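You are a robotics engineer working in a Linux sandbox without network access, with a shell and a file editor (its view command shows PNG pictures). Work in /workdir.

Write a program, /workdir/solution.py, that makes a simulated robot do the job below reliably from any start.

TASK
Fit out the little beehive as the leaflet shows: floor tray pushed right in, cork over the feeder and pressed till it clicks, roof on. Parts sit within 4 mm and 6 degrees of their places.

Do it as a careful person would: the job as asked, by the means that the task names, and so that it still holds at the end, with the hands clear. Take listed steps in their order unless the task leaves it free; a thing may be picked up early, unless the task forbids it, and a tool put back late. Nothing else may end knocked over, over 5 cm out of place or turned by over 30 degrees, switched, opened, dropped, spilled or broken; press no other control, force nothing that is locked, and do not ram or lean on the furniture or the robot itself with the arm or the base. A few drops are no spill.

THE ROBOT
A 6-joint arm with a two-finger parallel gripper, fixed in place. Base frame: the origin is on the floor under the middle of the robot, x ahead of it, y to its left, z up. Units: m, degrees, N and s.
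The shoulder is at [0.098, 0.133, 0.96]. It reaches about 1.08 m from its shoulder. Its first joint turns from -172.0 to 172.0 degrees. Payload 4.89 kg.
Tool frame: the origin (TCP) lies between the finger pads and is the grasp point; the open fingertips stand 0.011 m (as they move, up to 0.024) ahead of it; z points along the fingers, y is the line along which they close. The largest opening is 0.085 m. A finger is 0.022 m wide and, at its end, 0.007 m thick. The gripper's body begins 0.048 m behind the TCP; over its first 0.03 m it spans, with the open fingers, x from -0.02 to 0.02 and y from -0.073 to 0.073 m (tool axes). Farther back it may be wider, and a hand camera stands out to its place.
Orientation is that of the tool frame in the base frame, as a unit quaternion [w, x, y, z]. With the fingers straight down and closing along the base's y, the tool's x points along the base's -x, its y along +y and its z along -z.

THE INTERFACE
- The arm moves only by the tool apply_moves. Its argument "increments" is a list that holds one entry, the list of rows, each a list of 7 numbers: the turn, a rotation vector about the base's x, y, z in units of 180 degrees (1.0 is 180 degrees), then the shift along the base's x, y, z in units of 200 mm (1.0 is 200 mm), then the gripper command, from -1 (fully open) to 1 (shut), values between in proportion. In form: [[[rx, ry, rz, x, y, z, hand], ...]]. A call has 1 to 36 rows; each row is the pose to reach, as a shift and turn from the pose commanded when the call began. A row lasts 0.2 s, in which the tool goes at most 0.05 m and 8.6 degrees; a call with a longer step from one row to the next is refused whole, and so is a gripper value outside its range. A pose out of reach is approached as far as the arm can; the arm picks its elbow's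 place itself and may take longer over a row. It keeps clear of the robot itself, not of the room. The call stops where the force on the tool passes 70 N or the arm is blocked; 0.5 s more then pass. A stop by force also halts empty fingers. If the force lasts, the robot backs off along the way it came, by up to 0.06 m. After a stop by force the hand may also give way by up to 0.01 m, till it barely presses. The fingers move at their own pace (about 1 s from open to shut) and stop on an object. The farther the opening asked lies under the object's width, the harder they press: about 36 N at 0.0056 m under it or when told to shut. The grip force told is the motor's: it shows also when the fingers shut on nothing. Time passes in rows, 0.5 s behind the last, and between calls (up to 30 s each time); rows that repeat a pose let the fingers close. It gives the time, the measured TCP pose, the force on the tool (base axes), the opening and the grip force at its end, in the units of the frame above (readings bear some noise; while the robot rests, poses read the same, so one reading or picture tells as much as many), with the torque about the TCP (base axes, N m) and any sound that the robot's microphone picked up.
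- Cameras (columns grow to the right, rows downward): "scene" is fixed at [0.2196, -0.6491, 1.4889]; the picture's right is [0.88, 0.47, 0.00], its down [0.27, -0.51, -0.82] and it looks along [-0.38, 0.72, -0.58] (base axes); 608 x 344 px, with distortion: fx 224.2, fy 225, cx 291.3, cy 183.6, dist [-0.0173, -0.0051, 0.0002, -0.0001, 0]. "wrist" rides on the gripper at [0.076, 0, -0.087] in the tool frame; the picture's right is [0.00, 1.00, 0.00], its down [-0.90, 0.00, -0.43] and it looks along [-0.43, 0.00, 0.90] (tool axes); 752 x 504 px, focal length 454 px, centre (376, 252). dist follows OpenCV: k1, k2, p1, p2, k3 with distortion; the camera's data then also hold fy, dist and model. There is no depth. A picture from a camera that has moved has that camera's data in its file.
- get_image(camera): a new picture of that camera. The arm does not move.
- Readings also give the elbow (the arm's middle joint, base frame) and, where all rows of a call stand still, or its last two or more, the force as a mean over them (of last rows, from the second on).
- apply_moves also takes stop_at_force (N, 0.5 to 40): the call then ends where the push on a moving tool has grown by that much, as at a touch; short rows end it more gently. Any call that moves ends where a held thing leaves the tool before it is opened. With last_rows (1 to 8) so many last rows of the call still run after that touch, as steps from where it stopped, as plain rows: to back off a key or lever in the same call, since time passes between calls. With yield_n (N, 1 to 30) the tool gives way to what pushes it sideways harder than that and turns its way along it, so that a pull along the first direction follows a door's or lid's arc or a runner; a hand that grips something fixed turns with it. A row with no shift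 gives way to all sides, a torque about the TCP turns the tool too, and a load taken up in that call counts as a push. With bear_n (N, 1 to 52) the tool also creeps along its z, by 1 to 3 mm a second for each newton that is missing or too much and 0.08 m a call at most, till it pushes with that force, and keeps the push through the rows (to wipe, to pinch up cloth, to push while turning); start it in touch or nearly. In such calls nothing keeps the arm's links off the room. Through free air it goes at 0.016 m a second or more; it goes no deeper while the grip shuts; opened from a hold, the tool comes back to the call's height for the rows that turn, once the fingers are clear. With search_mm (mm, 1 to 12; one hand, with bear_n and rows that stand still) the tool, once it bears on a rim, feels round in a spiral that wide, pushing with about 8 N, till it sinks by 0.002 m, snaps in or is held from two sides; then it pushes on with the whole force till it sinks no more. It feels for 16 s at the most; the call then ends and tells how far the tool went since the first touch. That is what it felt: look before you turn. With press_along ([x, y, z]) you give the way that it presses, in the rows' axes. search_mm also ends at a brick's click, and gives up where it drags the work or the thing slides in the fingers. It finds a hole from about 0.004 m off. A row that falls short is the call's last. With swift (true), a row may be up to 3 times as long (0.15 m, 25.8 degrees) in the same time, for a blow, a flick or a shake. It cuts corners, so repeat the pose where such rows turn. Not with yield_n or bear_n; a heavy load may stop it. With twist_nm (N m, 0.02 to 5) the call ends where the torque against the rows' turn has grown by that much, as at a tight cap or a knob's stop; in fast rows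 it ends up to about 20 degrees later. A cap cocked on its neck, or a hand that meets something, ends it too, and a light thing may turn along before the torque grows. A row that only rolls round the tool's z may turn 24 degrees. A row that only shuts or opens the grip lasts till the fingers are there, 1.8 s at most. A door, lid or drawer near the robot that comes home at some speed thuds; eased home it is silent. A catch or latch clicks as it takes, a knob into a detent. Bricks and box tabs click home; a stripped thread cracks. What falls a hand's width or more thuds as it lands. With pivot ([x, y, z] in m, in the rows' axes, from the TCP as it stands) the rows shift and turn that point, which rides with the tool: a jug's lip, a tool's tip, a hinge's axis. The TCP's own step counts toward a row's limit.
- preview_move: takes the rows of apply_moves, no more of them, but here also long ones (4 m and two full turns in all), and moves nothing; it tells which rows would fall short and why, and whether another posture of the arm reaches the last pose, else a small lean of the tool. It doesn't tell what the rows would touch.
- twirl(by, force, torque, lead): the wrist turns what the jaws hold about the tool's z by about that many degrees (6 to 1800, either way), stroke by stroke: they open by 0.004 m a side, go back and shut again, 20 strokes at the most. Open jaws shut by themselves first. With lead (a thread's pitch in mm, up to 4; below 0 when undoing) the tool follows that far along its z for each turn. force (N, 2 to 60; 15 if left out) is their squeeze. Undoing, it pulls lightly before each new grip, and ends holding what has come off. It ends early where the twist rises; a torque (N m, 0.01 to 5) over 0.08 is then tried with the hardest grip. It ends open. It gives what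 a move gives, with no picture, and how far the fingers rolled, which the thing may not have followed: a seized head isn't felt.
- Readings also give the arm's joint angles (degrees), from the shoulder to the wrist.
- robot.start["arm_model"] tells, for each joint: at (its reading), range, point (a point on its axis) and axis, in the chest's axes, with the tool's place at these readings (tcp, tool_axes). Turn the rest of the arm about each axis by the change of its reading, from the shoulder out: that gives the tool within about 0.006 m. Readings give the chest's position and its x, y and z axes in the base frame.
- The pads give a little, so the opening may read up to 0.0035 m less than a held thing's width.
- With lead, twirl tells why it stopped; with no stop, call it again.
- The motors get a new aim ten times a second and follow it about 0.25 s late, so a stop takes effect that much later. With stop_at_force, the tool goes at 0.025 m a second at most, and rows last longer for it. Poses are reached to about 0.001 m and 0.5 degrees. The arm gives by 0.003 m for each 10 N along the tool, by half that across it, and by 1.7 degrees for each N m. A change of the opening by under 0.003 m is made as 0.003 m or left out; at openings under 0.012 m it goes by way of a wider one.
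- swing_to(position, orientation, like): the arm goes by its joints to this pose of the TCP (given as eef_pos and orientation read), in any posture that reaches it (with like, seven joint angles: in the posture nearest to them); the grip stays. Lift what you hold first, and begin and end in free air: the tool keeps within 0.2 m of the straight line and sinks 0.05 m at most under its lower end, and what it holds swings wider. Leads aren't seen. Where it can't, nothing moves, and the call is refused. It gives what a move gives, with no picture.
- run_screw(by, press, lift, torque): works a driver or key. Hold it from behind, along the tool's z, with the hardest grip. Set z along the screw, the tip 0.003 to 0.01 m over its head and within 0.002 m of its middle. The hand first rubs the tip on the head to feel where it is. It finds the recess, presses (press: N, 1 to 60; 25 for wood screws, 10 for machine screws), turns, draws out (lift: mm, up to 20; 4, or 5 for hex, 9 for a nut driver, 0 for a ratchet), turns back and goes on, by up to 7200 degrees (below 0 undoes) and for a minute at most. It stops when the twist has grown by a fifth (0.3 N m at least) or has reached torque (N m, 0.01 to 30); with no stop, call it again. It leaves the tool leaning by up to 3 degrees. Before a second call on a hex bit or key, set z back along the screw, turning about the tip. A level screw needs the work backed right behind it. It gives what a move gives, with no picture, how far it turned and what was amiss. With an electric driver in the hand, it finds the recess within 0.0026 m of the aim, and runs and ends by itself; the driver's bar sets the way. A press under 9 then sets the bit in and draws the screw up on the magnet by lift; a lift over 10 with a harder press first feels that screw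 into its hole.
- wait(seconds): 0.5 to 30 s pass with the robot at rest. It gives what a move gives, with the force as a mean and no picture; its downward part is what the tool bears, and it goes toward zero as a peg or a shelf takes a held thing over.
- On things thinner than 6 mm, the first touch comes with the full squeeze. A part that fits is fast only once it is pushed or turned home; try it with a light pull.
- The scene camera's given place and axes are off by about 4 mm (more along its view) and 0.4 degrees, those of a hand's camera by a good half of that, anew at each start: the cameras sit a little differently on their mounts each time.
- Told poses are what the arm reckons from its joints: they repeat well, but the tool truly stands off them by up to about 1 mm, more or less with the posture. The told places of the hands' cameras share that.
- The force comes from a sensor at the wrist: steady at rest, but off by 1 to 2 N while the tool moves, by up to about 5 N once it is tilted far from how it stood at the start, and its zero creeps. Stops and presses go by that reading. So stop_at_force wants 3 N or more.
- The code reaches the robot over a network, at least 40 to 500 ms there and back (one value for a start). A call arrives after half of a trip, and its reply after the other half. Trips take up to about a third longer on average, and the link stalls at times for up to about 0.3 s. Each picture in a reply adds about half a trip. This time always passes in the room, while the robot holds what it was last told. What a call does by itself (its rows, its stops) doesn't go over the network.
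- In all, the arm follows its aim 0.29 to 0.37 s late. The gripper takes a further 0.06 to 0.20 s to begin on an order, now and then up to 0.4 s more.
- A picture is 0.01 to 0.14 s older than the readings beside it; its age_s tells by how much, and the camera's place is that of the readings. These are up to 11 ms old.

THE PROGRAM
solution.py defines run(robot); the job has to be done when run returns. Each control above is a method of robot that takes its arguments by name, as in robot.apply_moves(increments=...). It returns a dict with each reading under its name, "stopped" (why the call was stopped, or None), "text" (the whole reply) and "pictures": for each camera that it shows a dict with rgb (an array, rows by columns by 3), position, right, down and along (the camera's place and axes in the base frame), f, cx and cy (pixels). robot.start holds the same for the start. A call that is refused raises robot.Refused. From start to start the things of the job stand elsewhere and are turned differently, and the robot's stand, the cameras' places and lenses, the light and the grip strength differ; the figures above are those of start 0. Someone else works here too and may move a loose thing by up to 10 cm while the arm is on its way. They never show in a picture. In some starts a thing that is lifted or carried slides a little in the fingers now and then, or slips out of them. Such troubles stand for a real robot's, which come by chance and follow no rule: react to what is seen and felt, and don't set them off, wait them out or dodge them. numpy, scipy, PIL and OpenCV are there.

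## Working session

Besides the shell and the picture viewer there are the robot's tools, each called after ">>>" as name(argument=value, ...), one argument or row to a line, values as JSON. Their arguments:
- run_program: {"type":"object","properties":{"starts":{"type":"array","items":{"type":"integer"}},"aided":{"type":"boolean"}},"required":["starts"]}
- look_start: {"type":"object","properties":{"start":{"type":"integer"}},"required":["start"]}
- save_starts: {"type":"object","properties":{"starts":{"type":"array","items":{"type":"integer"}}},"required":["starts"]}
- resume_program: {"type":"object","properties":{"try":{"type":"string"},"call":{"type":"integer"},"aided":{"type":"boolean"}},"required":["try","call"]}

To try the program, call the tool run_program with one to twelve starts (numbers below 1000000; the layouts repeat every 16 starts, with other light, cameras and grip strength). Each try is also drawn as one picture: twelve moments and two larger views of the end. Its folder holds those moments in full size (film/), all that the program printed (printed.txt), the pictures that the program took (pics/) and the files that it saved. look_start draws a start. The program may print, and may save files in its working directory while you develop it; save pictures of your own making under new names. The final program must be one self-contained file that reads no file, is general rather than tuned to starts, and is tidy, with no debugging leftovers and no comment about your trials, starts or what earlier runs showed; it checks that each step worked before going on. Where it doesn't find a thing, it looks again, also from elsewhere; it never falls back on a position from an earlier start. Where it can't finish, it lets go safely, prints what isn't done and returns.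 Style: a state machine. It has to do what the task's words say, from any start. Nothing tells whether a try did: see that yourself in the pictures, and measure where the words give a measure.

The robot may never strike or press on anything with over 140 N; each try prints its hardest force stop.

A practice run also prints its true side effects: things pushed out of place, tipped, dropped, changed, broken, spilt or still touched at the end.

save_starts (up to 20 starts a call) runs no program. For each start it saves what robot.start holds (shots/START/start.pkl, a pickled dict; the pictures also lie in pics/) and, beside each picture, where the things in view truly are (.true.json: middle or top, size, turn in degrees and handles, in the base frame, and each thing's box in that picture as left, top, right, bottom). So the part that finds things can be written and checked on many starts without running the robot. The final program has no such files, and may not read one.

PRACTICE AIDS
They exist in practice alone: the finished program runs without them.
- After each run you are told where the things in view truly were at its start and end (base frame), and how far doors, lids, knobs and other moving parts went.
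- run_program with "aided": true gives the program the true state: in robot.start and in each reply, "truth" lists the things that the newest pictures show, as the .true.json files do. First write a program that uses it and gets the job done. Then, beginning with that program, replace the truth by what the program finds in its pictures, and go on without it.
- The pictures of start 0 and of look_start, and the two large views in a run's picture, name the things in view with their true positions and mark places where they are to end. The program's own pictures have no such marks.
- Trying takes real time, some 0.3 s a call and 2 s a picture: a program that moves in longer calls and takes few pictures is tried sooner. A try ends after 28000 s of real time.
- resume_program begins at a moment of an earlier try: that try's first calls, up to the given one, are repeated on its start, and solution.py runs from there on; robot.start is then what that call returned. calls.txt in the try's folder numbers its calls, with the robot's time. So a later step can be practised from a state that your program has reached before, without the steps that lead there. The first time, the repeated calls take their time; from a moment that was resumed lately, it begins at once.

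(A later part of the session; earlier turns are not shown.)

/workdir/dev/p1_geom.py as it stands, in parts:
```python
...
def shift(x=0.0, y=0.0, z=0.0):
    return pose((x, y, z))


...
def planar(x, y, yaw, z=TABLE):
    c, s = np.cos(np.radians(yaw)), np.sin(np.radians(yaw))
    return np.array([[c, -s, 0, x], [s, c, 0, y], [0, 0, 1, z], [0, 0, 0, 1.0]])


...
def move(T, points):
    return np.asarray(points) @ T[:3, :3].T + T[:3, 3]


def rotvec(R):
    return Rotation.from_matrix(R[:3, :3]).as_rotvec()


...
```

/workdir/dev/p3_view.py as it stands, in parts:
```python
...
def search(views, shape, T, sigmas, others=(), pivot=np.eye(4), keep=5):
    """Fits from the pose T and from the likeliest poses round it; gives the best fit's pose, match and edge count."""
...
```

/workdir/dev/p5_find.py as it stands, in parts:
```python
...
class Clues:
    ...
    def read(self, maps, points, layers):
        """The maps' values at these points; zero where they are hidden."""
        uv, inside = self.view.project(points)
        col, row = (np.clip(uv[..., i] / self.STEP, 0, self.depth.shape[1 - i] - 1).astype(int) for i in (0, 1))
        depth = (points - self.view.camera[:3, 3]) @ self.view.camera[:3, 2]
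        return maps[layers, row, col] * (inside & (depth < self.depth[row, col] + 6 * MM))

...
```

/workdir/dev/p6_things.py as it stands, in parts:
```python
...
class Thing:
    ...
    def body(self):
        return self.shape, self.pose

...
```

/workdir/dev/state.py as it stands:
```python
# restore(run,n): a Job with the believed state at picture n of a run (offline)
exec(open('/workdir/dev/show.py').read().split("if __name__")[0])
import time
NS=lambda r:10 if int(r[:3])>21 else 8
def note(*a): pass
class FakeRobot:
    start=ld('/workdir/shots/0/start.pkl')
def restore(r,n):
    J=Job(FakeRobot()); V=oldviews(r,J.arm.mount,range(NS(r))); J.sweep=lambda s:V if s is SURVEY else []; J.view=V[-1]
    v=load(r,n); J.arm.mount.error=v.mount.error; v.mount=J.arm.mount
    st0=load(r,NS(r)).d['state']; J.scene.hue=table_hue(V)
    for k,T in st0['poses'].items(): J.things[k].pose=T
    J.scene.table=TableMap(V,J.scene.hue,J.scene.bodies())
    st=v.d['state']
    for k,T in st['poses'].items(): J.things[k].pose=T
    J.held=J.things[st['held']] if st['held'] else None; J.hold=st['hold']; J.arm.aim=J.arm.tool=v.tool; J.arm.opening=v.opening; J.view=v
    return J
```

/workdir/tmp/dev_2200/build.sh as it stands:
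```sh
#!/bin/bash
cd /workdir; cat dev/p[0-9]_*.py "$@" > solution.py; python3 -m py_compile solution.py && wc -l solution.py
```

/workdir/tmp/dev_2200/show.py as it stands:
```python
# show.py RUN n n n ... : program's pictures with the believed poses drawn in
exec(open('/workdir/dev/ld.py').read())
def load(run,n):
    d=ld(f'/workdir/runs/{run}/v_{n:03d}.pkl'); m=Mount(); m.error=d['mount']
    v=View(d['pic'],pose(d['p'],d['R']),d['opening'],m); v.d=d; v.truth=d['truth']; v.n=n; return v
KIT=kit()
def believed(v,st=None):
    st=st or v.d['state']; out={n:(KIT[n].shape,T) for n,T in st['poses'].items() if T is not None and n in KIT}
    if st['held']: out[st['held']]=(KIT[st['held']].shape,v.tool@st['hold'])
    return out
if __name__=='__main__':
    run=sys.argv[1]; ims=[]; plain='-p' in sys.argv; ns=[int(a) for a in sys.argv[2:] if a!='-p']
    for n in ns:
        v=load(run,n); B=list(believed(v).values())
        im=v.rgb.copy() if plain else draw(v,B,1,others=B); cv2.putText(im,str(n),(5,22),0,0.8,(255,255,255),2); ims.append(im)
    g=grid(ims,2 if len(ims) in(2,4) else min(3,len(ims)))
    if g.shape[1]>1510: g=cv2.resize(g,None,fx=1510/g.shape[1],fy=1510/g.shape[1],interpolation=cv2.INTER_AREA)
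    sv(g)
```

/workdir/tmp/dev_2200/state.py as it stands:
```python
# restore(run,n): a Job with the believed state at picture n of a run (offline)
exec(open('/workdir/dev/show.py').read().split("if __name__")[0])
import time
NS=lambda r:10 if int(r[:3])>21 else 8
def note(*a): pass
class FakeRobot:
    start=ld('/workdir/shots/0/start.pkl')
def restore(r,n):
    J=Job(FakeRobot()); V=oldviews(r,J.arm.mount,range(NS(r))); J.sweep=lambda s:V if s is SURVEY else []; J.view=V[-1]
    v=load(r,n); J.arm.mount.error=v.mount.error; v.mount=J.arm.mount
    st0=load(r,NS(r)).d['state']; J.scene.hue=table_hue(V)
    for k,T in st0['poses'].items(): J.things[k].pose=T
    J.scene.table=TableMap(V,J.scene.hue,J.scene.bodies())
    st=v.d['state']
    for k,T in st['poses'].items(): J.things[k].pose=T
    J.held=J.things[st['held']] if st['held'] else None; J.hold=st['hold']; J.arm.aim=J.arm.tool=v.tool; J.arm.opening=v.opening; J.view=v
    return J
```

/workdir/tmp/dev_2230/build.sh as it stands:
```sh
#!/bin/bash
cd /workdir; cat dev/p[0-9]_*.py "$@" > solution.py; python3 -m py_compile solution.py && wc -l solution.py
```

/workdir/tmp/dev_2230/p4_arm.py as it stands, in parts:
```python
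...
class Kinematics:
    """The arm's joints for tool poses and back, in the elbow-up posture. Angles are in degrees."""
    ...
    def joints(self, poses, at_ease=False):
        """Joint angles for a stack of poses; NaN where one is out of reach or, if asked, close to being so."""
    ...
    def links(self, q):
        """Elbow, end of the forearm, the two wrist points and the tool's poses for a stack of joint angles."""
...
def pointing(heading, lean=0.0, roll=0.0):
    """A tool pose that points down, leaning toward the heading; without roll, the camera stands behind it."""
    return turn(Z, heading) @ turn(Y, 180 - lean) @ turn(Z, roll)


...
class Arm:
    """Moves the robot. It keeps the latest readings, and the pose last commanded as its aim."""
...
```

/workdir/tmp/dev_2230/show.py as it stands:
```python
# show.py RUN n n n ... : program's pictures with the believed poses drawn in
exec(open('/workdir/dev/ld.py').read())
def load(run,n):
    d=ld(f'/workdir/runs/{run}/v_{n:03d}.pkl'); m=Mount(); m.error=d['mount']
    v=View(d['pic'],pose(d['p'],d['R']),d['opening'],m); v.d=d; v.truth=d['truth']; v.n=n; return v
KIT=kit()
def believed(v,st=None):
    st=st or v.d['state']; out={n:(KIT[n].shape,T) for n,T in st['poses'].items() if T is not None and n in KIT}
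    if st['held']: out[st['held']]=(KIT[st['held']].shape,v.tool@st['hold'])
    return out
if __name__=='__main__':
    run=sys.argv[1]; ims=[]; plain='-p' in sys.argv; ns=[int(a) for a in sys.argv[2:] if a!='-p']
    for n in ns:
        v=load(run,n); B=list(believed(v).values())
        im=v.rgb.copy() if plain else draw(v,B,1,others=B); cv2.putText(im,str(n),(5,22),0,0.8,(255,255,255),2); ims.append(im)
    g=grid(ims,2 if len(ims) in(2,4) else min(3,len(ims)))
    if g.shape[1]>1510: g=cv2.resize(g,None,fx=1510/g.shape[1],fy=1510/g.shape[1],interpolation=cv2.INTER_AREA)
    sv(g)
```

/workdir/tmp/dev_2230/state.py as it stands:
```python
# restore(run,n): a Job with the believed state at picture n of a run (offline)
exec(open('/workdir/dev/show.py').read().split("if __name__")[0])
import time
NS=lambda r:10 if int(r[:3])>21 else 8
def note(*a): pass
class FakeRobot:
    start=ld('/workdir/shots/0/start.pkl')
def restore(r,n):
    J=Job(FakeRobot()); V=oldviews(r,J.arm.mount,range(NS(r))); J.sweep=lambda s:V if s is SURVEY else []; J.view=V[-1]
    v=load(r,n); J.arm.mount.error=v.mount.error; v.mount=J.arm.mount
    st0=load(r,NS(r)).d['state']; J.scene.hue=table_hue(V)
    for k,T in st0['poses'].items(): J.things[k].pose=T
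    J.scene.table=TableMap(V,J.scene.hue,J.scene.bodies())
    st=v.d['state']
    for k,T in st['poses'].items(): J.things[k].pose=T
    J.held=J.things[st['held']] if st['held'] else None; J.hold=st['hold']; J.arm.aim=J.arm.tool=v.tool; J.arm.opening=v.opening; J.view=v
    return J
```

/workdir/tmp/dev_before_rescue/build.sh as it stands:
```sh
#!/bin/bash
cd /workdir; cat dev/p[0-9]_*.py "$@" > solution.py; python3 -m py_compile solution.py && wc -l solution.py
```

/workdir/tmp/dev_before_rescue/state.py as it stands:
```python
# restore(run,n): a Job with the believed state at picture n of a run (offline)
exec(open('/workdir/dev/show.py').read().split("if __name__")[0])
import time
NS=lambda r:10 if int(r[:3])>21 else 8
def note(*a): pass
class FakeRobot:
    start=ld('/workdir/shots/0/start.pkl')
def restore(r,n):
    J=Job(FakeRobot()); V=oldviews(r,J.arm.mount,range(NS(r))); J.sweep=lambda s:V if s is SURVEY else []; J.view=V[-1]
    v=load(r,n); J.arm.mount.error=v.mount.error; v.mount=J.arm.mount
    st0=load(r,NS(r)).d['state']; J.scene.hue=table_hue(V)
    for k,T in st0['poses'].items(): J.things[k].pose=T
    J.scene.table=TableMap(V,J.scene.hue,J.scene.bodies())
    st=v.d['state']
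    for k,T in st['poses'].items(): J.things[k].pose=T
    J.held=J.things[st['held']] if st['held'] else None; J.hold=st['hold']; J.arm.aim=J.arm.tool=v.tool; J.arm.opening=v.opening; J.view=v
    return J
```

>>> run_program(
  starts=[112,113,114,115,116,117,118,119,120,121,122,123],
  aided=true,
)

```text
start 112: the program ran to its end; ended at 770 s after 334 calls; force stops 0; side effects: none; picture: runs/036_start112/film.png
truly, at the start (base frame, m): hive body middle [0.678, 0.341, 0.813], turned -145.0 degrees; floor tray middle [0.457, 0.458, 0.754], turned -175.0 degrees; entrance gate middle [1.038, 0.057, 0.745], turned 47.0 degrees; queen excluder middle [0.81, 0.032, 0.803], turned -45.0 degrees; feeder middle [0.299, 0.606, 0.792], turned 149.0 degrees; comb frame middle [0.689, 0.152, 0.798], turned -45.0 degrees; comb frame middle [0.719, 0.122, 0.798], turned -45.0 degrees; comb frame middle [0.749, 0.093, 0.798], turned -45.0 degrees; comb frame middle [0.779, 0.063, 0.798], turned -45.0 degrees; crown board middle [0.529, 0.697, 0.751], turned 134.0 degrees; hive roof middle [0.908, 0.194, 0.778], turned 137.0 degrees; cork middle [0.852, -0.119, 0.75], turned 36.0 degrees
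truly, at the end (base frame, m): hive body middle [0.693, 0.374, 0.813], turned 65.0 degrees; floor tray middle [0.669, 0.359, 0.762], turned 65.0 degrees; hive roof middle [0.679, 0.38, 0.908], turned 65.0 degrees; frame holder middle [0.75, 0.091, 0.754], turned -45.0 degrees
The hive is fitted out.

start 113: the program ran to its end; ended at 769 s after 349 calls; force stops 0; side effects: none; picture: runs/036_start113/film.png
truly, at the start (base frame, m): hive body middle [0.69, 0.245, 0.813], turned -42.0 degrees; floor tray middle [0.418, 0.422, 0.754], turned -82.0 degrees; entrance gate middle [0.957, -0.17, 0.745], turned 42.0 degrees; queen excluder middle [0.874, -0.048, 0.803], turned -43.0 degrees; feeder middle [0.292, 0.615, 0.792], turned 101.0 degrees; comb frame middle [0.75, 0.067, 0.798], turned -43.0 degrees; comb frame middle [0.78, 0.039, 0.798], turned -43.0 degrees; comb frame middle [0.811, 0.01, 0.798], turned -43.0 degrees; comb frame middle [0.842, -0.018, 0.798], turned -43.0 degrees; crown board middle [0.587, 0.532, 0.751], turned -45.0 degrees; hive roof middle [0.972, 0.12, 0.778], turned -44.0 degrees; cork middle [1.065, -0.104, 0.75], turned 36.0 degrees; frame holder middle [0.812, 0.01, 0.754], turned -43.0 degrees
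truly, at the end (base frame, m): hive body middle [0.69, 0.245, 0.813], turned -42.0 degrees; floor tray middle [0.682, 0.273, 0.762], turned -42.0 degrees; entrance gate middle [0.606, 0.231, 0.802], turned -42.0 degrees; hive roof middle [0.7, 0.256, 0.908], turned -43.0 degrees; leaflet middle [0.847, 0.584, 0.873], turned -52.0 degrees
The hive is fitted out.

start 114: the program ran to its end; ended at 632 s after 321 calls; force stops 0; side effects: none; picture: runs/036_start114/film.png
truly, at the start (base frame, m): hive body middle [0.525, 0.225, 0.813], turned -132.0 degrees; floor tray middle [0.318, 0.373, 0.754], turned -57.0 degrees; entrance gate middle [0.84, -0.232, 0.745], turned 137.0 degrees; queen excluder middle [0.71, -0.056, 0.803], turned -52.0 degrees; feeder middle [0.192, 0.641, 0.792], turned 75.0 degrees; comb frame middle [0.605, 0.078, 0.798], turned -52.0 degrees; comb frame middle [0.631, 0.045, 0.798], turned -52.0 degrees; comb frame middle [0.657, 0.012, 0.798], turned -52.0 degrees; comb frame middle [0.683, -0.021, 0.798], turned -52.0 degrees; crown board middle [0.435, 0.57, 0.751], turned 147.0 degrees; hive roof middle [0.864, 0.104, 0.778], turned -36.0 degrees; cork middle [0.959, -0.121, 0.75], turned -171.0 degrees; leaflet middle [0.831, 0.493, 0.873], turned -40.0 degrees
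truly, at the end (base frame, m): hive body middle [0.595, 0.248, 0.813], turned -27.0 degrees; floor tray middle [0.58, 0.273, 0.762], turned -27.0 degrees; entrance gate middle [0.517, 0.213, 0.802], turned -27.0 degrees; hive roof middle [0.602, 0.261, 0.908], turned -27.0 degrees; leaflet middle [0.831, 0.493, 0.873], turned -40.0 degrees
The hive is fitted out.

start 115: the program ran to its end; ended at 634 s after 308 calls; force stops 0; side effects: none; picture: runs/036_start115/film.png
truly, at the start (base frame, m): hive body middle [0.673, 0.097, 0.813], turned -48.0 degrees; floor tray middle [0.445, 0.264, 0.754], turned 74.0 degrees; entrance gate middle [0.984, -0.328, 0.745], turned -30.0 degrees; queen excluder middle [0.865, -0.196, 0.803], turned -47.0 degrees; feeder middle [0.429, 0.542, 0.792], turned -99.0 degrees; comb frame middle [0.749, -0.071, 0.798], turned -47.0 degrees; comb frame middle [0.778, -0.102, 0.798], turned -47.0 degrees; comb frame middle [0.806, -0.133, 0.798], turned -47.0 degrees; comb frame middle [0.835, -0.164, 0.798], turned -47.0 degrees; crown board middle [0.588, 0.409, 0.751], turned -49.0 degrees; hive roof middle [1.046, -0.008, 0.778], turned 45.0 degrees; cork middle [0.871, -0.299, 0.75], turned 108.0 degrees
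truly, at the end (base frame, m): hive body middle [0.674, 0.097, 0.813], turned -48.0 degrees; entrance gate middle [0.588, 0.091, 0.802], turned -47.0 degrees; hive roof middle [0.684, 0.108, 0.908], turned 133.0 degrees; frame holder middle [0.807, -0.134, 0.754], turned -47.0 degrees; gate holder middle [0.958, -0.215, 0.753], turned 45.0 degrees
The hive is fitted out.

start 116: the program ran to its end; ended at 721 s after 333 calls; force stops 0; side effects: none; picture: runs/036_start116/film.png
truly, at the start (base frame, m): hive body middle [0.658, 0.134, 0.813], turned 38.0 degrees; floor tray middle [0.407, 0.249, 0.754], turned -117.0 degrees; entrance gate middle [0.995, -0.172, 0.745], turned 44.0 degrees; queen excluder middle [0.794, -0.183, 0.803], turned -44.0 degrees; feeder middle [0.405, 0.514, 0.792], turned 9.0 degrees; comb frame middle [0.672, -0.065, 0.798], turned -44.0 degrees; comb frame middle [0.702, -0.094, 0.798], turned -44.0 degrees; comb frame middle [0.732, -0.123, 0.798], turned -44.0 degrees; comb frame middle [0.763, -0.153, 0.798], turned -44.0 degrees; crown board middle [0.57, 0.392, 0.751], turned 139.0 degrees; hive roof middle [0.888, 0.005, 0.778], turned -45.0 degrees; cork middle [0.929, -0.293, 0.75], turned 81.0 degrees
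truly, at the end (base frame, m): hive body middle [0.673, 0.151, 0.813], turned 53.0 degrees; floor tray middle [0.647, 0.141, 0.762], turned 53.0 degrees; entrance gate middle [0.695, 0.069, 0.802], turned 53.0 degrees; hive roof middle [0.662, 0.16, 0.908], turned 53.0 degrees; leaflet middle [0.861, 0.401, 0.873], turned -49.0 degrees
The hive is fitted out.

start 117: the program ran to its end; ended at 919 s after 397 calls; force stops 0; side effects: none; picture: runs/036_start117/film.png
truly, at the start (base frame, m): hive body middle [0.692, 0.183, 0.813], turned -49.0 degrees; floor tray middle [0.448, 0.37, 0.754], turned 130.0 degrees; entrance gate middle [0.965, -0.221, 0.753], turned 35.0 degrees; queen excluder middle [0.888, -0.111, 0.803], turned -44.0 degrees; feeder middle [0.399, 0.608, 0.792], turned 107.0 degrees; comb frame middle [0.766, 0.008, 0.798], turned -44.0 degrees; comb frame middle [0.796, -0.021, 0.798], turned -44.0 degrees; comb frame middle [0.826, -0.051, 0.798], turned -44.0 degrees; comb frame middle [0.856, -0.08, 0.798], turned -44.0 degrees; crown board middle [0.589, 0.491, 0.751], turned -37.0 degrees; hive roof middle [0.979, 0.041, 0.778], turned -45.0 degrees; cork middle [0.858, -0.229, 0.75], turned 95.0 degrees
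truly, at the end (base frame, m): hive body middle [0.692, 0.183, 0.813], turned -49.0 degrees; entrance gate middle [0.607, 0.18, 0.802], turned -49.0 degrees; hive roof middle [0.703, 0.193, 0.908], turned -50.0 degrees; frame holder middle [0.828, -0.052, 0.754], turned -44.0 degrees
While trying to put the frame 4 in: the frame 4 slipped out of the fingers.
While trying to put the crown board in: the crown board slipped out of the fingers.
The hive is fitted out.

start 118: the program ran to its end; ended at 802 s after 373 calls; force stops 0; side effects: none; picture: runs/036_start118/film.png
truly, at the start (base frame, m): hive body middle [0.607, 0.196, 0.813], turned -127.0 degrees; floor tray middle [0.399, 0.319, 0.754], turned 129.0 degrees; entrance gate middle [0.928, -0.134, 0.751], turned 30.0 degrees; queen excluder middle [0.778, -0.098, 0.803], turned -37.0 degrees; feeder middle [0.311, 0.517, 0.792], turned 20.0 degrees; comb frame middle [0.643, 0.005, 0.798], turned -37.0 degrees; comb frame middle [0.676, -0.021, 0.798], turned -37.0 degrees; comb frame middle [0.71, -0.046, 0.798], turned -37.0 degrees; comb frame middle [0.743, -0.072, 0.798], turned -37.0 degrees; crown board middle [0.476, 0.577, 0.751], turned -35.0 degrees; hive roof middle [0.987, -0.011, 0.778], turned 138.0 degrees; cork middle [0.864, -0.277, 0.75], turned 71.0 degrees
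truly, at the end (base frame, m): hive body middle [0.652, 0.168, 0.813], turned -37.0 degrees; entrance gate middle [0.57, 0.146, 0.802], turned -37.0 degrees; hive roof middle [0.66, 0.18, 0.908], turned 143.0 degrees; leaflet middle [0.86, 0.452, 0.873], turned -39.0 degrees; frame holder middle [0.712, -0.048, 0.754], turned -37.0 degrees
The hive is fitted out.

start 119: the program ran to its end; ended at 858 s after 382 calls; force stops 0; side effects: none; picture: runs/036_start119/film.png
truly, at the start (base frame, m): hive body middle [0.574, 0.202, 0.813], turned 69.0 degrees; floor tray middle [0.309, 0.388, 0.754], turned 98.0 degrees; entrance gate middle [0.836, -0.215, 0.745], turned 54.0 degrees; queen excluder middle [0.774, -0.074, 0.803], turned -45.0 degrees; feeder middle [0.202, 0.518, 0.792], turned 124.0 degrees; comb frame middle [0.654, 0.046, 0.798], turned -45.0 degrees; comb frame middle [0.684, 0.016, 0.798], turned -45.0 degrees; comb frame middle [0.713, -0.013, 0.798], turned -45.0 degrees; comb frame middle [0.743, -0.043, 0.798], turned -45.0 degrees; crown board middle [0.485, 0.499, 0.751], turned -36.0 degrees; hive roof middle [0.855, 0.084, 0.778], turned -44.0 degrees; cork middle [0.943, -0.086, 0.75], turned 158.0 degrees
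truly, at the end (base frame, m): hive body middle [0.595, 0.235, 0.813], turned 69.0 degrees; floor tray middle [0.572, 0.218, 0.762], turned 69.0 degrees; entrance gate middle [0.639, 0.161, 0.802], turned 69.0 degrees; hive roof middle [0.581, 0.24, 0.908], turned -111.0 degrees; frame holder middle [0.715, -0.015, 0.754], turned -45.0 degrees
While trying to put the frame 1 in: the frame 1 slipped out of the fingers.
The hive is fitted out.

start 120: the program ran to its end; ended at 810 s after 357 calls; force stops 0; side effects: none; picture: runs/036_start120/film.png
truly, at the start (base frame, m): hive body middle [0.512, 0.167, 0.813], turned -130.0 degrees; floor tray middle [0.335, 0.323, 0.754], turned 163.0 degrees; entrance gate middle [0.821, -0.231, 0.751], turned -64.0 degrees; queen excluder middle [0.702, -0.132, 0.803], turned -54.0 degrees; feeder middle [0.214, 0.47, 0.792], turned -51.0 degrees; comb frame middle [0.602, 0.006, 0.798], turned -54.0 degrees; comb frame middle [0.627, -0.028, 0.798], turned -54.0 degrees; comb frame middle [0.651, -0.062, 0.798], turned -54.0 degrees; comb frame middle [0.676, -0.096, 0.798], turned -54.0 degrees; crown board middle [0.48, 0.466, 0.751], turned -40.0 degrees; hive roof middle [0.839, 0.064, 0.778], turned -43.0 degrees; cork middle [0.723, -0.221, 0.75], turned 133.0 degrees; leaflet middle [0.793, 0.449, 0.873], turned -44.0 degrees; frame holder middle [0.652, -0.063, 0.754], turned -54.0 degrees
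truly, at the end (base frame, m): hive body middle [0.574, 0.195, 0.813], turned 65.0 degrees; floor tray middle [0.55, 0.18, 0.762], turned 65.0 degrees; hive roof middle [0.561, 0.201, 0.908], turned -114.0 degrees; leaflet middle [0.793, 0.449, 0.873], turned -44.0 degrees
The hive is fitted out.

start 121: the program ran to its end; ended at 1081 s after 443 calls; force stops 0; side effects: none; picture: runs/036_start121/film.png
truly, at the start (base frame, m): hive body middle [0.673, 0.188, 0.813], turned 74.0 degrees; floor tray middle [0.4, 0.324, 0.754], turned -79.0 degrees; entrance gate middle [1.047, -0.279, 0.745], turned 134.0 degrees; queen excluder middle [0.838, -0.134, 0.803], turned -42.0 degrees; feeder middle [0.392, 0.581, 0.792], turned -102.0 degrees; comb frame middle [0.71, -0.021, 0.798], turned -42.0 degrees; comb frame middle [0.742, -0.049, 0.798], turned -42.0 degrees; comb frame middle [0.773, -0.077, 0.798], turned -42.0 degrees; comb frame middle [0.805, -0.105, 0.798], turned -42.0 degrees; crown board middle [0.63, 0.507, 0.751], turned 52.0 degrees; hive roof middle [0.951, 0.01, 0.778], turned -41.0 degrees; cork middle [0.77, -0.224, 0.75], turned -168.0 degrees
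truly, at the end (base frame, m): hive body middle [0.673, 0.188, 0.813], turned 74.0 degrees; floor tray middle [0.652, 0.169, 0.762], turned 74.0 degrees; hive roof middle [0.659, 0.192, 0.908], turned -106.0 degrees
While trying to put the gate in: the arm was stopped: stopped in row 5: the held thing left the tool; the commanded pose is now the measured one.
While trying to put the feeder in: the fingers missed the feeder.
While trying to put the frame 2 in: the frame 2 slipped out of the fingers.
While trying to put the crown board in: the crown board slipped out of the fingers.
The hive is fitted out.

start 122: the program ran to its end; ended at 727 s after 338 calls; force stops 0; side effects: none; picture: runs/036_start122/film.png
truly, at the start (base frame, m): hive body middle [0.664, 0.239, 0.813], turned -148.0 degrees; floor tray middle [0.37, 0.413, 0.754], turned 82.0 degrees; entrance gate middle [0.939, -0.197, 0.745], turned 45.0 degrees; queen excluder middle [0.806, -0.08, 0.803], turned -46.0 degrees; feeder middle [0.198, 0.514, 0.792], turned -97.0 degrees; comb frame middle [0.688, 0.042, 0.798], turned -46.0 degrees; comb frame middle [0.717, 0.012, 0.798], turned -46.0 degrees; comb frame middle [0.746, -0.018, 0.798], turned -46.0 degrees; comb frame middle [0.776, -0.048, 0.798], turned -46.0 degrees; crown board middle [0.552, 0.514, 0.751], turned -49.0 degrees; hive roof middle [1.028, 0.071, 0.778], turned -117.0 degrees; cork middle [0.859, -0.144, 0.75], turned 111.0 degrees; frame holder middle [0.747, -0.019, 0.754], turned -46.0 degrees
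truly, at the end (base frame, m): hive body middle [0.674, 0.207, 0.813], turned -28.0 degrees; entrance gate middle [0.597, 0.173, 0.802], turned -28.0 degrees; hive roof middle [0.682, 0.221, 0.908], turned -28.0 degrees; leaflet middle [0.889, 0.467, 0.873], turned -51.0 degrees
The hive is fitted out.

start 123: the program ran to its end; ended at 155 s after 65 calls; force stops 0; side effects: none; picture: runs/036_start123/film.png
truly, at the start (base frame, m): hive body middle [0.59, 0.199, 0.813], turned 54.0 degrees; floor tray middle [0.309, 0.296, 0.754], turned -41.0 degrees; entrance gate middle [0.885, -0.299, 0.745], turned -120.0 degrees; queen excluder middle [0.774, -0.145, 0.803], turned -45.0 degrees; feeder middle [0.225, 0.548, 0.792], turned -46.0 degrees; comb frame middle [0.654, -0.025, 0.798], turned -45.0 degrees; comb frame middle [0.684, -0.054, 0.798], turned -45.0 degrees; comb frame middle [0.713, -0.084, 0.798], turned -45.0 degrees; comb frame middle [0.743, -0.114, 0.798], turned -45.0 degrees; crown board middle [0.437, 0.557, 0.751], turned 130.0 degrees; hive roof middle [0.837, 0.048, 0.778], turned -43.0 degrees; cork middle [0.684, -0.209, 0.75], turned 163.0 degrees
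truly, at the end (base frame, m): hive body middle [0.595, 0.214, 0.813], turned 69.0 degrees; floor tray middle [0.349, 0.216, 0.754], turned -43.0 degrees; entrance gate middle [0.885, -0.299, 0.745], turned -120.0 degrees; queen excluder middle [0.774, -0.145, 0.803], turned -45.0 degrees; feeder middle [0.225, 0.548, 0.792], turned -46.0 degrees; comb frame middle [0.654, -0.025, 0.798], turned -45.0 degrees; comb frame middle [0.684, -0.054, 0.798], turned -45.0 degrees; comb frame middle [0.713, -0.084, 0.798], turned -45.0 degrees; comb frame middle [0.743, -0.114, 0.798], turned -45.0 degrees; crown board middle [0.437, 0.557, 0.751], turned 130.0 degrees; hive roof middle [0.837, 0.048, 0.778], turned -43.0 degrees; cork middle [0.684, -0.209, 0.75], turned 163.0 degrees
While trying to put the floor tray in: the fingers missed the floor tray.
While trying to put the floor tray in: the arm was stopped: out of reach.
While trying to put the floor tray in: the arm was stopped: out of reach.
While trying to put the floor tray in: the arm was stopped: out of reach.
While trying to put the floor tray in: the arm was stopped: out of reach.
While trying to put the floor tray in: the arm was stopped: out of reach.
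While trying to put the floor tray in: the arm was stopped: out of reach.
While trying to put the floor tray in: the arm was stopped: out of reach.
Not done: put the floor tray in; push the floor tray home; put the gate in; put the excluder in; put the feeder in; put the frame 1 in; put the frame 2 in; put the frame 3 in; put the frame 4 in; put the crown board in; put the cork in; press the cork till it clicks; put the roof on; check the hive.
```

```bash
cd /workdir; sed -n '/STATE put the floor tray in/,$p' runs/036_start123/log.txt | cut -c1-190 | head -30; grep -n "out of reach" runs/036_start123/replies.txt | head -5 | cut -c1-300; grep -A14 "^4[5-9] \|^5[0-2] " runs/036_start123/replies.txt | grep -v "chest\|gripper_force\|^--\|elbow\|opening\|^force" | cut -c1-260 | head -70
```

```text
#42 v15 t111 STATE put the floor tray in
#42 v15 t111 grasp floor tray [-101.5 0.0 30.0|127.3 -127.3 0.0] 0 [-0.    0.    0.09]
#45 v16 t122 refit floor tray [0.4 0.4 0.0|-0.0 0.0 -0.1] 0.8542 142
#48 v16 t128 settle 2 [0.479 0.33  0.329]
#49 v17 t128 near 0.008308 116
#50 v17 t131 TROUBLE the fingers missed the floor tray
#51 v17 t135 STATE put the floor tray in
#52 v17 t137    reply  [-0.4  1.1 -0.5] {'out of reach, approached as far as the arm can': "row 3 (row 3: the arm would meet the robot's body; short by 0.031 m and 5.0 degrees)"}
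#52 v17 t137 TROUBLE the arm was stopped: out of reach
#53 v17 t138    reply  [-0.4  1.1 -0.1] {'out of reach, approached as far as the arm can': "row 1 (row 1: the arm would meet the robot's body; short by 0.008 m and 0.0 degrees)"}
#53 v17 t138 STATE put the floor tray in
#54 v17 t140    reply  [-0.1  1.  -0.2] {'out of reach, approached as far as the arm can': "row 1 (row 1: the arm would meet the robot's body; short by 0.012 m and 2.0 degrees)"}
#54 v17 t140 TROUBLE the arm was stopped: out of reach
#55 v17 t141    reply  [-0.5  0.9 -0.4] {'out of reach, approached as far as the arm can': "row 1 (row 1: the arm would meet the robot's body; short by 0.008 m and 0.0 degrees)"}
#55 v17 t141 STATE put the floor tray in
#56 v17 t142    reply  [-0.1  1.  -0.4] {'out of reach, approached as far as the arm can': "row 1 (row 1: the arm would meet the robot's body; short by 0.012 m and 2.0 degrees)"}
#56 v17 t142 TROUBLE the arm was stopped: out of reach
#57 v17 t143    reply  [-0.2  1.  -0.4] {'out of reach, approached as far as the arm can': "row 1 (row 1: the arm would meet the robot's body; short by 0.008 m and 0.0 degrees)"}
#57 v17 t143 STATE put the floor tray in
#58 v17 t145    reply  [-0.4  1.  -0.3] {'out of reach, approached as far as the arm can': "row 1 (row 1: the arm would meet the robot's body; short by 0.012 m and 2.0 degrees)"}
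#58 v17 t145 TROUBLE the arm was stopped: out of reach
#59 v17 t146    reply  [-0.2  1.  -0.1] {'out of reach, approached as far as the arm can': "row 1 (row 1: the arm would meet the robot's body; short by 0.008 m and 0.0 degrees)"}
#59 v17 t146 STATE put the floor tray in
#60 v17 t148    reply  [-0.1  1.2 -0.5] {'out of reach, approached as far as the arm can': "row 1 (row 1: the arm would meet the robot's body; short by 0.012 m and 2.0 degrees)"}
#60 v17 t148 TROUBLE the arm was stopped: out of reach
#61 v17 t149    reply  [ 0.   1.1 -0.2] {'out of reach, approached as far as the arm can': "row 1 (row 1: the arm would meet the robot's body; short by 0.008 m and 0.0 degrees)"}
#61 v17 t149 STATE put the floor tray in
#62 v17 t150    reply  [-0.1  1.3 -0.4] {'out of reach, approached as far as the arm can': "row 1 (row 1: the arm would meet the robot's body; short by 0.012 m and 2.0 degrees)"}
#62 v17 t150 TROUBLE the arm was stopped: out of reach
#63 v17 t151    reply  [-0.5  1.1 -0.2] {'out of reach, approached as far as the arm can': "row 1 (row 1: the arm would meet the robot's body; short by 0.008 m and 0.0 degrees)"}
411:out of reach, approached as far as the arm can: row 3 (row 3: the arm would meet the robot's body; short by 0.031 m and 5.0 degrees)
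424:out of reach, approached as far as the arm can: row 1 (row 1: the arm would meet the robot's body; short by 0.008 m and 0.0 degrees)
437:out of reach, approached as far as the arm can: row 1 (row 1: the arm would meet the robot's body; short by 0.012 m and 2.0 degrees)
450:out of reach, approached as far as the arm can: row 1 (row 1: the arm would meet the robot's body; short by 0.008 m and 0.0 degrees)
463:out of reach, approached as far as the arm can: row 1 (row 1: the arm would meet the robot's body; short by 0.012 m and 2.0 degrees)
45 time: 125.1
eef_pos: [0.2319, 0.3635, 0.8016]
orientation: [0.0, -0.419, 0.908, 0.0]
moment: [0.05, -0.11, 0.0]
joint angles: [45.2, 10.2, 0.0, 138.5, 148.6, 90.0, -4.4]
joints allow a turn about the tool's z of: [180.0, -170.0]
46 time: 126.7
eef_pos: [0.2328, 0.3626, 0.8017]
orientation: [0.001, -0.415, 0.91, -0.003]
moment: [-0.03, -0.17, 0.01]
joint angles: [45.3, 10.2, 0.0, 138.5, 148.7, 90.4, -3.8]
joints allow a turn about the tool's z of: [180.0, -170.0]
47 time: 128.2
eef_pos: [0.2329, 0.3625, 0.8023]
orientation: [-0.001, -0.419, 0.908, 0.002]
moment: [0.01, -0.2, 0.0]
joint angles: [44.9, 9.9, 0.0, 138.5, 148.5, 89.8, -4.6]
joints allow a turn about the tool's z of: [180.0, -170.0]
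49 time: 130.8
eef_pos: [0.2327, 0.3621, 0.8603]
orientation: [-0.001, -0.419, 0.908, 0.002]
moment: [-0.08, -0.09, -0.01]
joint angles: [44.9, 0.9, 0.0, 135.3, 136.2, 89.8, -4.6]
joints allow a turn about the tool's z of: [180.0, -170.0]
50 time: 135.0
eef_pos: [0.2327, 0.3629, 0.9798]
orientation: [-0.001, -0.419, 0.908, 0.002]
moment: [-0.05, -0.12, 0.0]
joint angles: [45.0, -11.0, 0.0, 124.4, 113.3, 89.8, -4.5]
joints allow a turn about the tool's z of: [180.0, -170.0]
51 time: 136.8
eef_pos: [0.2396, 0.3012, 0.9961]
orientation: [-0.001, -0.331, 0.944, -0.001]
moment: [-0.12, -0.05, 0.01]
joint angles: [36.9, -20.4, 0.0, 128.2, 107.6, 90.2, -1.8]
out of reach, approached as far as the arm can: row 3 (row 3: the arm would meet the robot's body; short by 0.031 m and 5.0 degrees)
joints allow a turn about the tool's z of: [170.0, -170.0]
52 time: 138.1
eef_pos: [0.2395, 0.3013, 0.996]
orientation: [-0.002, -0.331, 0.944, -0.001]
moment: [-0.14, -0.06, 0.0]
joint angles: [36.8, -20.4, 0.0, 128.3, 107.7, 90.1, -1.9]
out of reach, approached as far as the arm can: row 1 (row 1: the arm would meet the robot's body; short by 0.008 m and 0.0 degrees)
joints allow a turn about the tool's z of: [170.0, -170.0]
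53 time: 139.5
eef_pos: [0.2395, 0.3013, 0.996]
```

```bash
cd /workdir && grep -h "out of reach" runs/*/replies.txt | sed 's/.*: the/the/; s/row [0-9]*//g; s/short by.*//' | sort | uniq -c; cat > tmp/e4.py <<'E'
import glob,re,numpy as np
R=[]
for f in glob.glob('/workdir/runs/0[23]*/replies.txt'):
    t=open(f).read()
    for p,o,q in re.findall(r'eef_pos: \[(.*?)\]\norientation: \[(.*?)\].*?joint angles: \[(.*?)\]',t,re.S): R.append(np.r_[eval(p),eval(o),eval(q)])
R=np.array(R); print(len(R)); np.set_printoptions(precision=2,suppress=True,linewidth=160)
r=np.hypot(R[:,0]-0.06,R[:,1]); 
for name,k in(('r',r),('lift',R[:,8])):
    print(name); i=np.argsort(k); seen=[]
    for j in i:
        if all(np.abs(R[j,7:12]-s).max()>8 for s in seen): seen.append(R[j,7:12]); print(round(r[j],3),R[j,:3],R[j,7:])
        if len(seen)>7: break
E
python tmp/e4.py
```

```text
      2 out of reach, approached as far as the arm can:  (: joint 3 at its end (1 is at the shoulder); 
      8 out of reach, approached as far as the arm can:  (: joint 4, 5 at its end (1 is at the shoulder); 
     28 the arm would meet the robot's body; 
25106
r
0.229 [ 0.13 -0.22  0.72] [-44.1  97.4   0.1 130.4 -68.9 172.8  41.5]
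0.308 [0.33 0.15 0.94] [  3.3 -24.5   0.  139.2 114.2  90.3 -26.6]
0.315 [0.32 0.18 1.04] [ 10.  -28.2   0.  126.4  97.9  90.4 -49.9]
0.338 [0.29 0.25 1.01] [ 23.5 -23.4   0.  127.7 104.1  90.2 -36.4]
0.351 [0.24 0.3  1.  ] [ 36.9 -20.4   0.  128.2 107.6  90.2  -1.8]
0.352 [0.34 0.21 1.01] [ 15.  -20.7   0.  126.7 106.   90.5 -74.9]
0.354 [0.4  0.09 1.05] [ -7.9 -21.8   0.  120.7  98.5  90.1 -37.9]
0.354 [0.39 0.13 1.01] [  0.3 -20.3   0.  126.3 105.8  90.3 -59.7]
lift
0.37 [0.37 0.2  1.09] [  2.1 -37.1   0.  131.9 118.6  78.  -25.6]
0.373 [0.41 0.12 1.09] [-15.9 -36.8   0.  130.8 113.3  71.2 -42.9]
0.361 [0.41 0.1  1.  ] [-21.1 -36.3   0.  143.1 124.2  69.6 -48. ]
0.371 [0.38 0.2  1.  ] [  2.  -33.2   0.  143.5 134.1  78.  -25.7]
0.393 [0.43 0.14 1.  ] [-10.6 -28.3   0.  140.7 133.   73.  -37.5]
0.315 [0.32 0.18 1.04] [ 10.  -28.2   0.  126.3  97.9  90.4 -49.9]
0.308 [0.33 0.15 0.94] [  3.3 -24.5   0.  139.2 114.2  90.3 -26.6]
0.338 [0.29 0.25 1.01] [ 23.5 -23.4   0.  127.7 104.1  90.2 -36.4]
```

```bash
cd /workdir && grep -l "robot's body" runs/*/replies.txt; cat > dev/e_body.py <<'E'

def run(robot):
    import re
    arm=Arm(robot); K=arm.kinematics; out=[]
    def rows(P): return [[[*(rotvec(T[:3,:3]@arm.aim[:3,:3].T)/np.pi),*((T[:3,3]-arm.aim[:3,3])/0.2),-1] for T in P]]
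    first=True
    for z in (0.8,1.0,1.2):
      for lean in (0,-35,35):
        for b in range(-60,121,15):
            P=[shift(*move(planar(0.06,0,a),(0.6,0,0))[:2],1.1)@pointing(a,0,180) for a in np.linspace(0,b,4)]
            P+=[shift(*move(planar(0.06,0,b),(r,0,0))[:2],z)@pointing(b,lean,180) for r in np.linspace(0.6,0.2,28)]
            try: t=robot.preview_move(increments=np.array(rows(P)).tolist())['text']
            except robot.Refused as e: t='REFUSED '+str(e)
            if first: print(t); first=False
            out.append((z,lean,b,np.array(P),t))
    pickle.dump(out,open('body.pkl','wb'))
E
dev/build.sh dev/dbg.py dev/e_body.py
```

```text
runs/025_start52/replies.txt
runs/025_start55/replies.txt
runs/025_start58/replies.txt
runs/036_start123/replies.txt
2414 solution.py
```

>>> run_program(
  starts=[123],
  aided=true,
)

```text
start 123: the program ran to its end; ended at 42 s after 117 calls; force stops 0; side effects: none; picture: runs/037_start123/film.png
truly, at the start (base frame, m): hive body middle [0.59, 0.199, 0.813], turned 54.0 degrees; floor tray middle [0.309, 0.296, 0.754], turned -41.0 degrees; entrance gate middle [0.885, -0.299, 0.745], turned -120.0 degrees; queen excluder middle [0.774, -0.145, 0.803], turned -45.0 degrees; feeder middle [0.225, 0.548, 0.792], turned -46.0 degrees; comb frame middle [0.654, -0.025, 0.798], turned -45.0 degrees; comb frame middle [0.684, -0.054, 0.798], turned -45.0 degrees; comb frame middle [0.713, -0.084, 0.798], turned -45.0 degrees; comb frame middle [0.743, -0.114, 0.798], turned -45.0 degrees; crown board middle [0.437, 0.557, 0.751], turned 130.0 degrees; hive roof middle [0.837, 0.048, 0.778], turned -43.0 degrees; cork middle [0.684, -0.209, 0.75], turned 163.0 degrees
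truly, at the end (base frame, m): hive body middle [0.59, 0.199, 0.813], turned 54.0 degrees; floor tray middle [0.309, 0.296, 0.754], turned -41.0 degrees; entrance gate middle [0.885, -0.299, 0.745], turned -120.0 degrees; queen excluder middle [0.774, -0.145, 0.803], turned -45.0 degrees; feeder middle [0.225, 0.548, 0.792], turned -46.0 degrees; comb frame middle [0.654, -0.025, 0.798], turned -45.0 degrees; comb frame middle [0.684, -0.054, 0.798], turned -45.0 degrees; comb frame middle [0.713, -0.084, 0.798], turned -45.0 degrees; comb frame middle [0.743, -0.114, 0.798], turned -45.0 degrees; crown board middle [0.437, 0.557, 0.751], turned 130.0 degrees; hive roof middle [0.837, 0.048, 0.778], turned -43.0 degrees; cork middle [0.684, -0.209, 0.75], turned 163.0 degrees
would fall short: row 2, 3, 4, 5, 6, 7, 8, 9, 10, 11, 12, 13, 14, 15, 16, 17, 18, 19, 20, 21, 22, 23, 24, 25, 26, 27, 28, 29, 30, 31, 32 (row 2: joint 6 at its end (1 is at the shoulder); short by 0.011 m and 16.0 degrees; no clear posture reaches the last pose from here; it does with the tool turned by [-8.0, 13.0, 0.0] degrees about the base axes)
```

```bash
cd /workdir && sed -i 's/pointing(a,0,180)/pointing(a,0,0)/; s/pointing(b,lean,180)/pointing(b,lean,0)/' dev/e_body.py && dev/build.sh dev/dbg.py dev/e_body.py
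```

```text
2414 solution.py
```

>>> run_program(
  starts=[123],
  aided=true,
)

```text
start 123: the program ran to its end; ended at 42 s after 117 calls; force stops 0; side effects: none; picture: runs/038_start123/film.png
truly, at the start (base frame, m): hive body middle [0.59, 0.199, 0.813], turned 54.0 degrees; floor tray middle [0.309, 0.296, 0.754], turned -41.0 degrees; entrance gate middle [0.885, -0.299, 0.745], turned -120.0 degrees; queen excluder middle [0.774, -0.145, 0.803], turned -45.0 degrees; feeder middle [0.225, 0.548, 0.792], turned -46.0 degrees; comb frame middle [0.654, -0.025, 0.798], turned -45.0 degrees; comb frame middle [0.684, -0.054, 0.798], turned -45.0 degrees; comb frame middle [0.713, -0.084, 0.798], turned -45.0 degrees; comb frame middle [0.743, -0.114, 0.798], turned -45.0 degrees; crown board middle [0.437, 0.557, 0.751], turned 130.0 degrees; hive roof middle [0.837, 0.048, 0.778], turned -43.0 degrees; cork middle [0.684, -0.209, 0.75], turned 163.0 degrees
truly, at the end (base frame, m): hive body middle [0.59, 0.199, 0.813], turned 54.0 degrees; floor tray middle [0.309, 0.296, 0.754], turned -41.0 degrees; entrance gate middle [0.885, -0.299, 0.745], turned -120.0 degrees; queen excluder middle [0.774, -0.145, 0.803], turned -45.0 degrees; feeder middle [0.225, 0.548, 0.792], turned -46.0 degrees; comb frame middle [0.654, -0.025, 0.798], turned -45.0 degrees; comb frame middle [0.684, -0.054, 0.798], turned -45.0 degrees; comb frame middle [0.713, -0.084, 0.798], turned -45.0 degrees; comb frame middle [0.743, -0.114, 0.798], turned -45.0 degrees; crown board middle [0.437, 0.557, 0.751], turned 130.0 degrees; hive roof middle [0.837, 0.048, 0.778], turned -43.0 degrees; cork middle [0.684, -0.209, 0.75], turned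 163.0 degrees
would fall short: row 28, 29, 30, 31, 32 (row 28: the arm would meet the robot's body; short by 0.005 m and 0.0 degrees; no clear posture reaches the last pose from here; it does with the tool turned by [-8.0, 13.0, 0.0] degrees about the base axes)
```

```bash
cd /workdir && cat > tmp/e5.py <<'E'
exec(open('/workdir/dev/state.py').read())
import re,glob
np.set_printoptions(precision=2,suppress=True,linewidth=160)
K=Kinematics(FakeRobot.start)
f=sorted(glob.glob('/workdir/runs/*/body.pkl'))[-1]; last=None
for z,lean,b,P,t in ld(f):
    m=re.search(r'\(row (\d+): (.*?);',t)
    if (z,lean)!=last: print('\nz',z,'lean',lean); last=(z,lean)
    q=K.joints(P); mine=np.argmax(np.isnan(q[:,0])) if np.isnan(q).any() else 32
    r=lambda i:0.6-(i-4)*0.4/27
    if m:
        i=int(m.group(1))-1
        if i<mine: print('  b',b,'r %.2f mine %.2f'%(r(i),r(mine)),m.group(2)[:30],q[i][:5].round(0),'knee',K.links(q[i])[0][0])
E
python tmp/e5.py
```

```text
z 0.8 lean 0

z 0.8 lean -35
  b -60 r 0.23 mine 0.19 the arm would meet the robot's [-81.   6. 141. 114. 102.] knee [ 0.07 -0.05  1.38]
  b -45 r 0.20 mine 0.19 the arm would meet the robot's [-68.   3. 145. 115. 103.] knee [ 0.07 -0.02  1.38]

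z 0.8 lean 35

z 1.0 lean 0
  b 60 r 0.35 mine 0.19 the arm would meet the robot's [ 37. -21. 128. 107.  90.] knee [-0.06 -0.09  1.36]
  b 75 r 0.36 mine 0.19 the arm would meet the robot's [ 53. -19. 127. 108.  90.] knee [-0.02 -0.11  1.36]
  b 90 r 0.36 mine 0.19 the arm would meet the robot's [ 68. -19. 127. 108.  90.] knee [ 0.01 -0.13  1.36]
  b 105 r 0.39 mine 0.19 the arm would meet the robot's [ 85. -14. 123. 110.  90.] knee [ 0.05 -0.1   1.37]
  b 120 r 0.44 mine 0.19 the arm would meet the robot's [102.  -7. 118. 111.  90.] knee [ 0.07 -0.05  1.38]

z 1.0 lean -35
  b 75 r 0.21 mine 0.19 the arm would meet the robot's [ 53. -18. 125.  74. 103.] knee [-0.02 -0.11  1.36]
  b 90 r 0.21 mine 0.19 the arm would meet the robot's [ 68. -18. 125.  74. 103.] knee [ 0.01 -0.12  1.36]
  b 105 r 0.24 mine 0.19 the arm would meet the robot's [ 85. -13. 121.  75. 102.] knee [ 0.05 -0.1   1.37]
  b 120 r 0.29 mine 0.19 the arm would meet the robot's [102.  -6. 116.  76. 100.] knee [ 0.07 -0.05  1.38]

z 1.0 lean 35
  b 75 r 0.44 mine 0.30 the arm would meet the robot's [ 48. -20. 143. 155.  75.] knee [-0.04 -0.11  1.36]
  b 90 r 0.45 mine 0.30 the arm would meet the robot's [ 65. -17. 142. 157.  76.] knee [ 0.01 -0.11  1.37]
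  b 105 r 0.47 mine 0.30 the arm would meet the robot's [ 81. -14. 140. 158.  76.] knee [ 0.04 -0.1   1.37]
  b 120 r 0.50 mine 0.30 the arm would meet the robot's [ 98.  -9. 136. 160.  78.] knee [ 0.07 -0.06  1.38]

z 1.2 lean 0
  b 60 r 0.36 mine 0.19 the arm would meet the robot's [ 38. -20.  98.  78.  90.] knee [-0.05 -0.09  1.36]
  b 75 r 0.38 mine 0.19 the arm would meet the robot's [ 54. -18.  97.  79.  90.] knee [-0.02 -0.11  1.36]
  b 90 r 0.38 mine 0.19 the arm would meet the robot's [ 69. -18.  97.  79.  90.] knee [ 0.01 -0.12  1.36]
  b 105 r 0.42 mine 0.19 the arm would meet the robot's [ 86. -12.  92.  80.  90.] knee [ 0.05 -0.09  1.38]
  b 120 r 0.47 mine 0.19 the arm would meet the robot's [103.  -5.  87.  81.  90.] knee [ 0.07 -0.04  1.38]

z 1.2 lean -35
  b 60 r 0.20 mine 0.19 the arm would meet the robot's [ 37. -21.  97.  43. 103.] knee [-0.06 -0.09  1.36]
  b 75 r 0.23 mine 0.19 the arm would meet the robot's [ 54. -17.  94.  44. 102.] knee [-0.01 -0.1   1.37]
  b 90 r 0.21 mine 0.19 the arm would meet the robot's [ 68. -19.  96.  44. 103.] knee [ 0.01 -0.13  1.36]
  b 105 r 0.26 mine 0.19 the arm would meet the robot's [ 85. -13.  91.  45. 101.] knee [ 0.05 -0.09  1.37]
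  b 120 r 0.30 mine 0.19 the arm would meet the robot's [102.  -6.  86.  46. 100.] knee [ 0.07 -0.05  1.38]

z 1.2 lean 35
  b 60 r 0.48 mine 0.27 the arm would meet the robot's [ 37. -22. 114. 124.  77.] knee [-0.07 -0.1   1.35]
  b 75 r 0.51 mine 0.27 the arm would meet the robot's [ 54. -17. 111. 126.  78.] knee [-0.02 -0.1   1.37]
  b 90 r 0.51 mine 0.27 the arm would meet the robot's [ 69. -17. 111. 126.  78.] knee [ 0.01 -0.12  1.37]
  b 105 r 0.54 mine 0.27 the arm would meet the robot's [ 86. -13. 108. 128.  79.] knee [ 0.05 -0.09  1.37]
  b 120 r 0.59 mine 0.27 the arm would meet the robot's [103.  -6. 102. 130.  80.] knee [ 0.07 -0.05  1.38]
```

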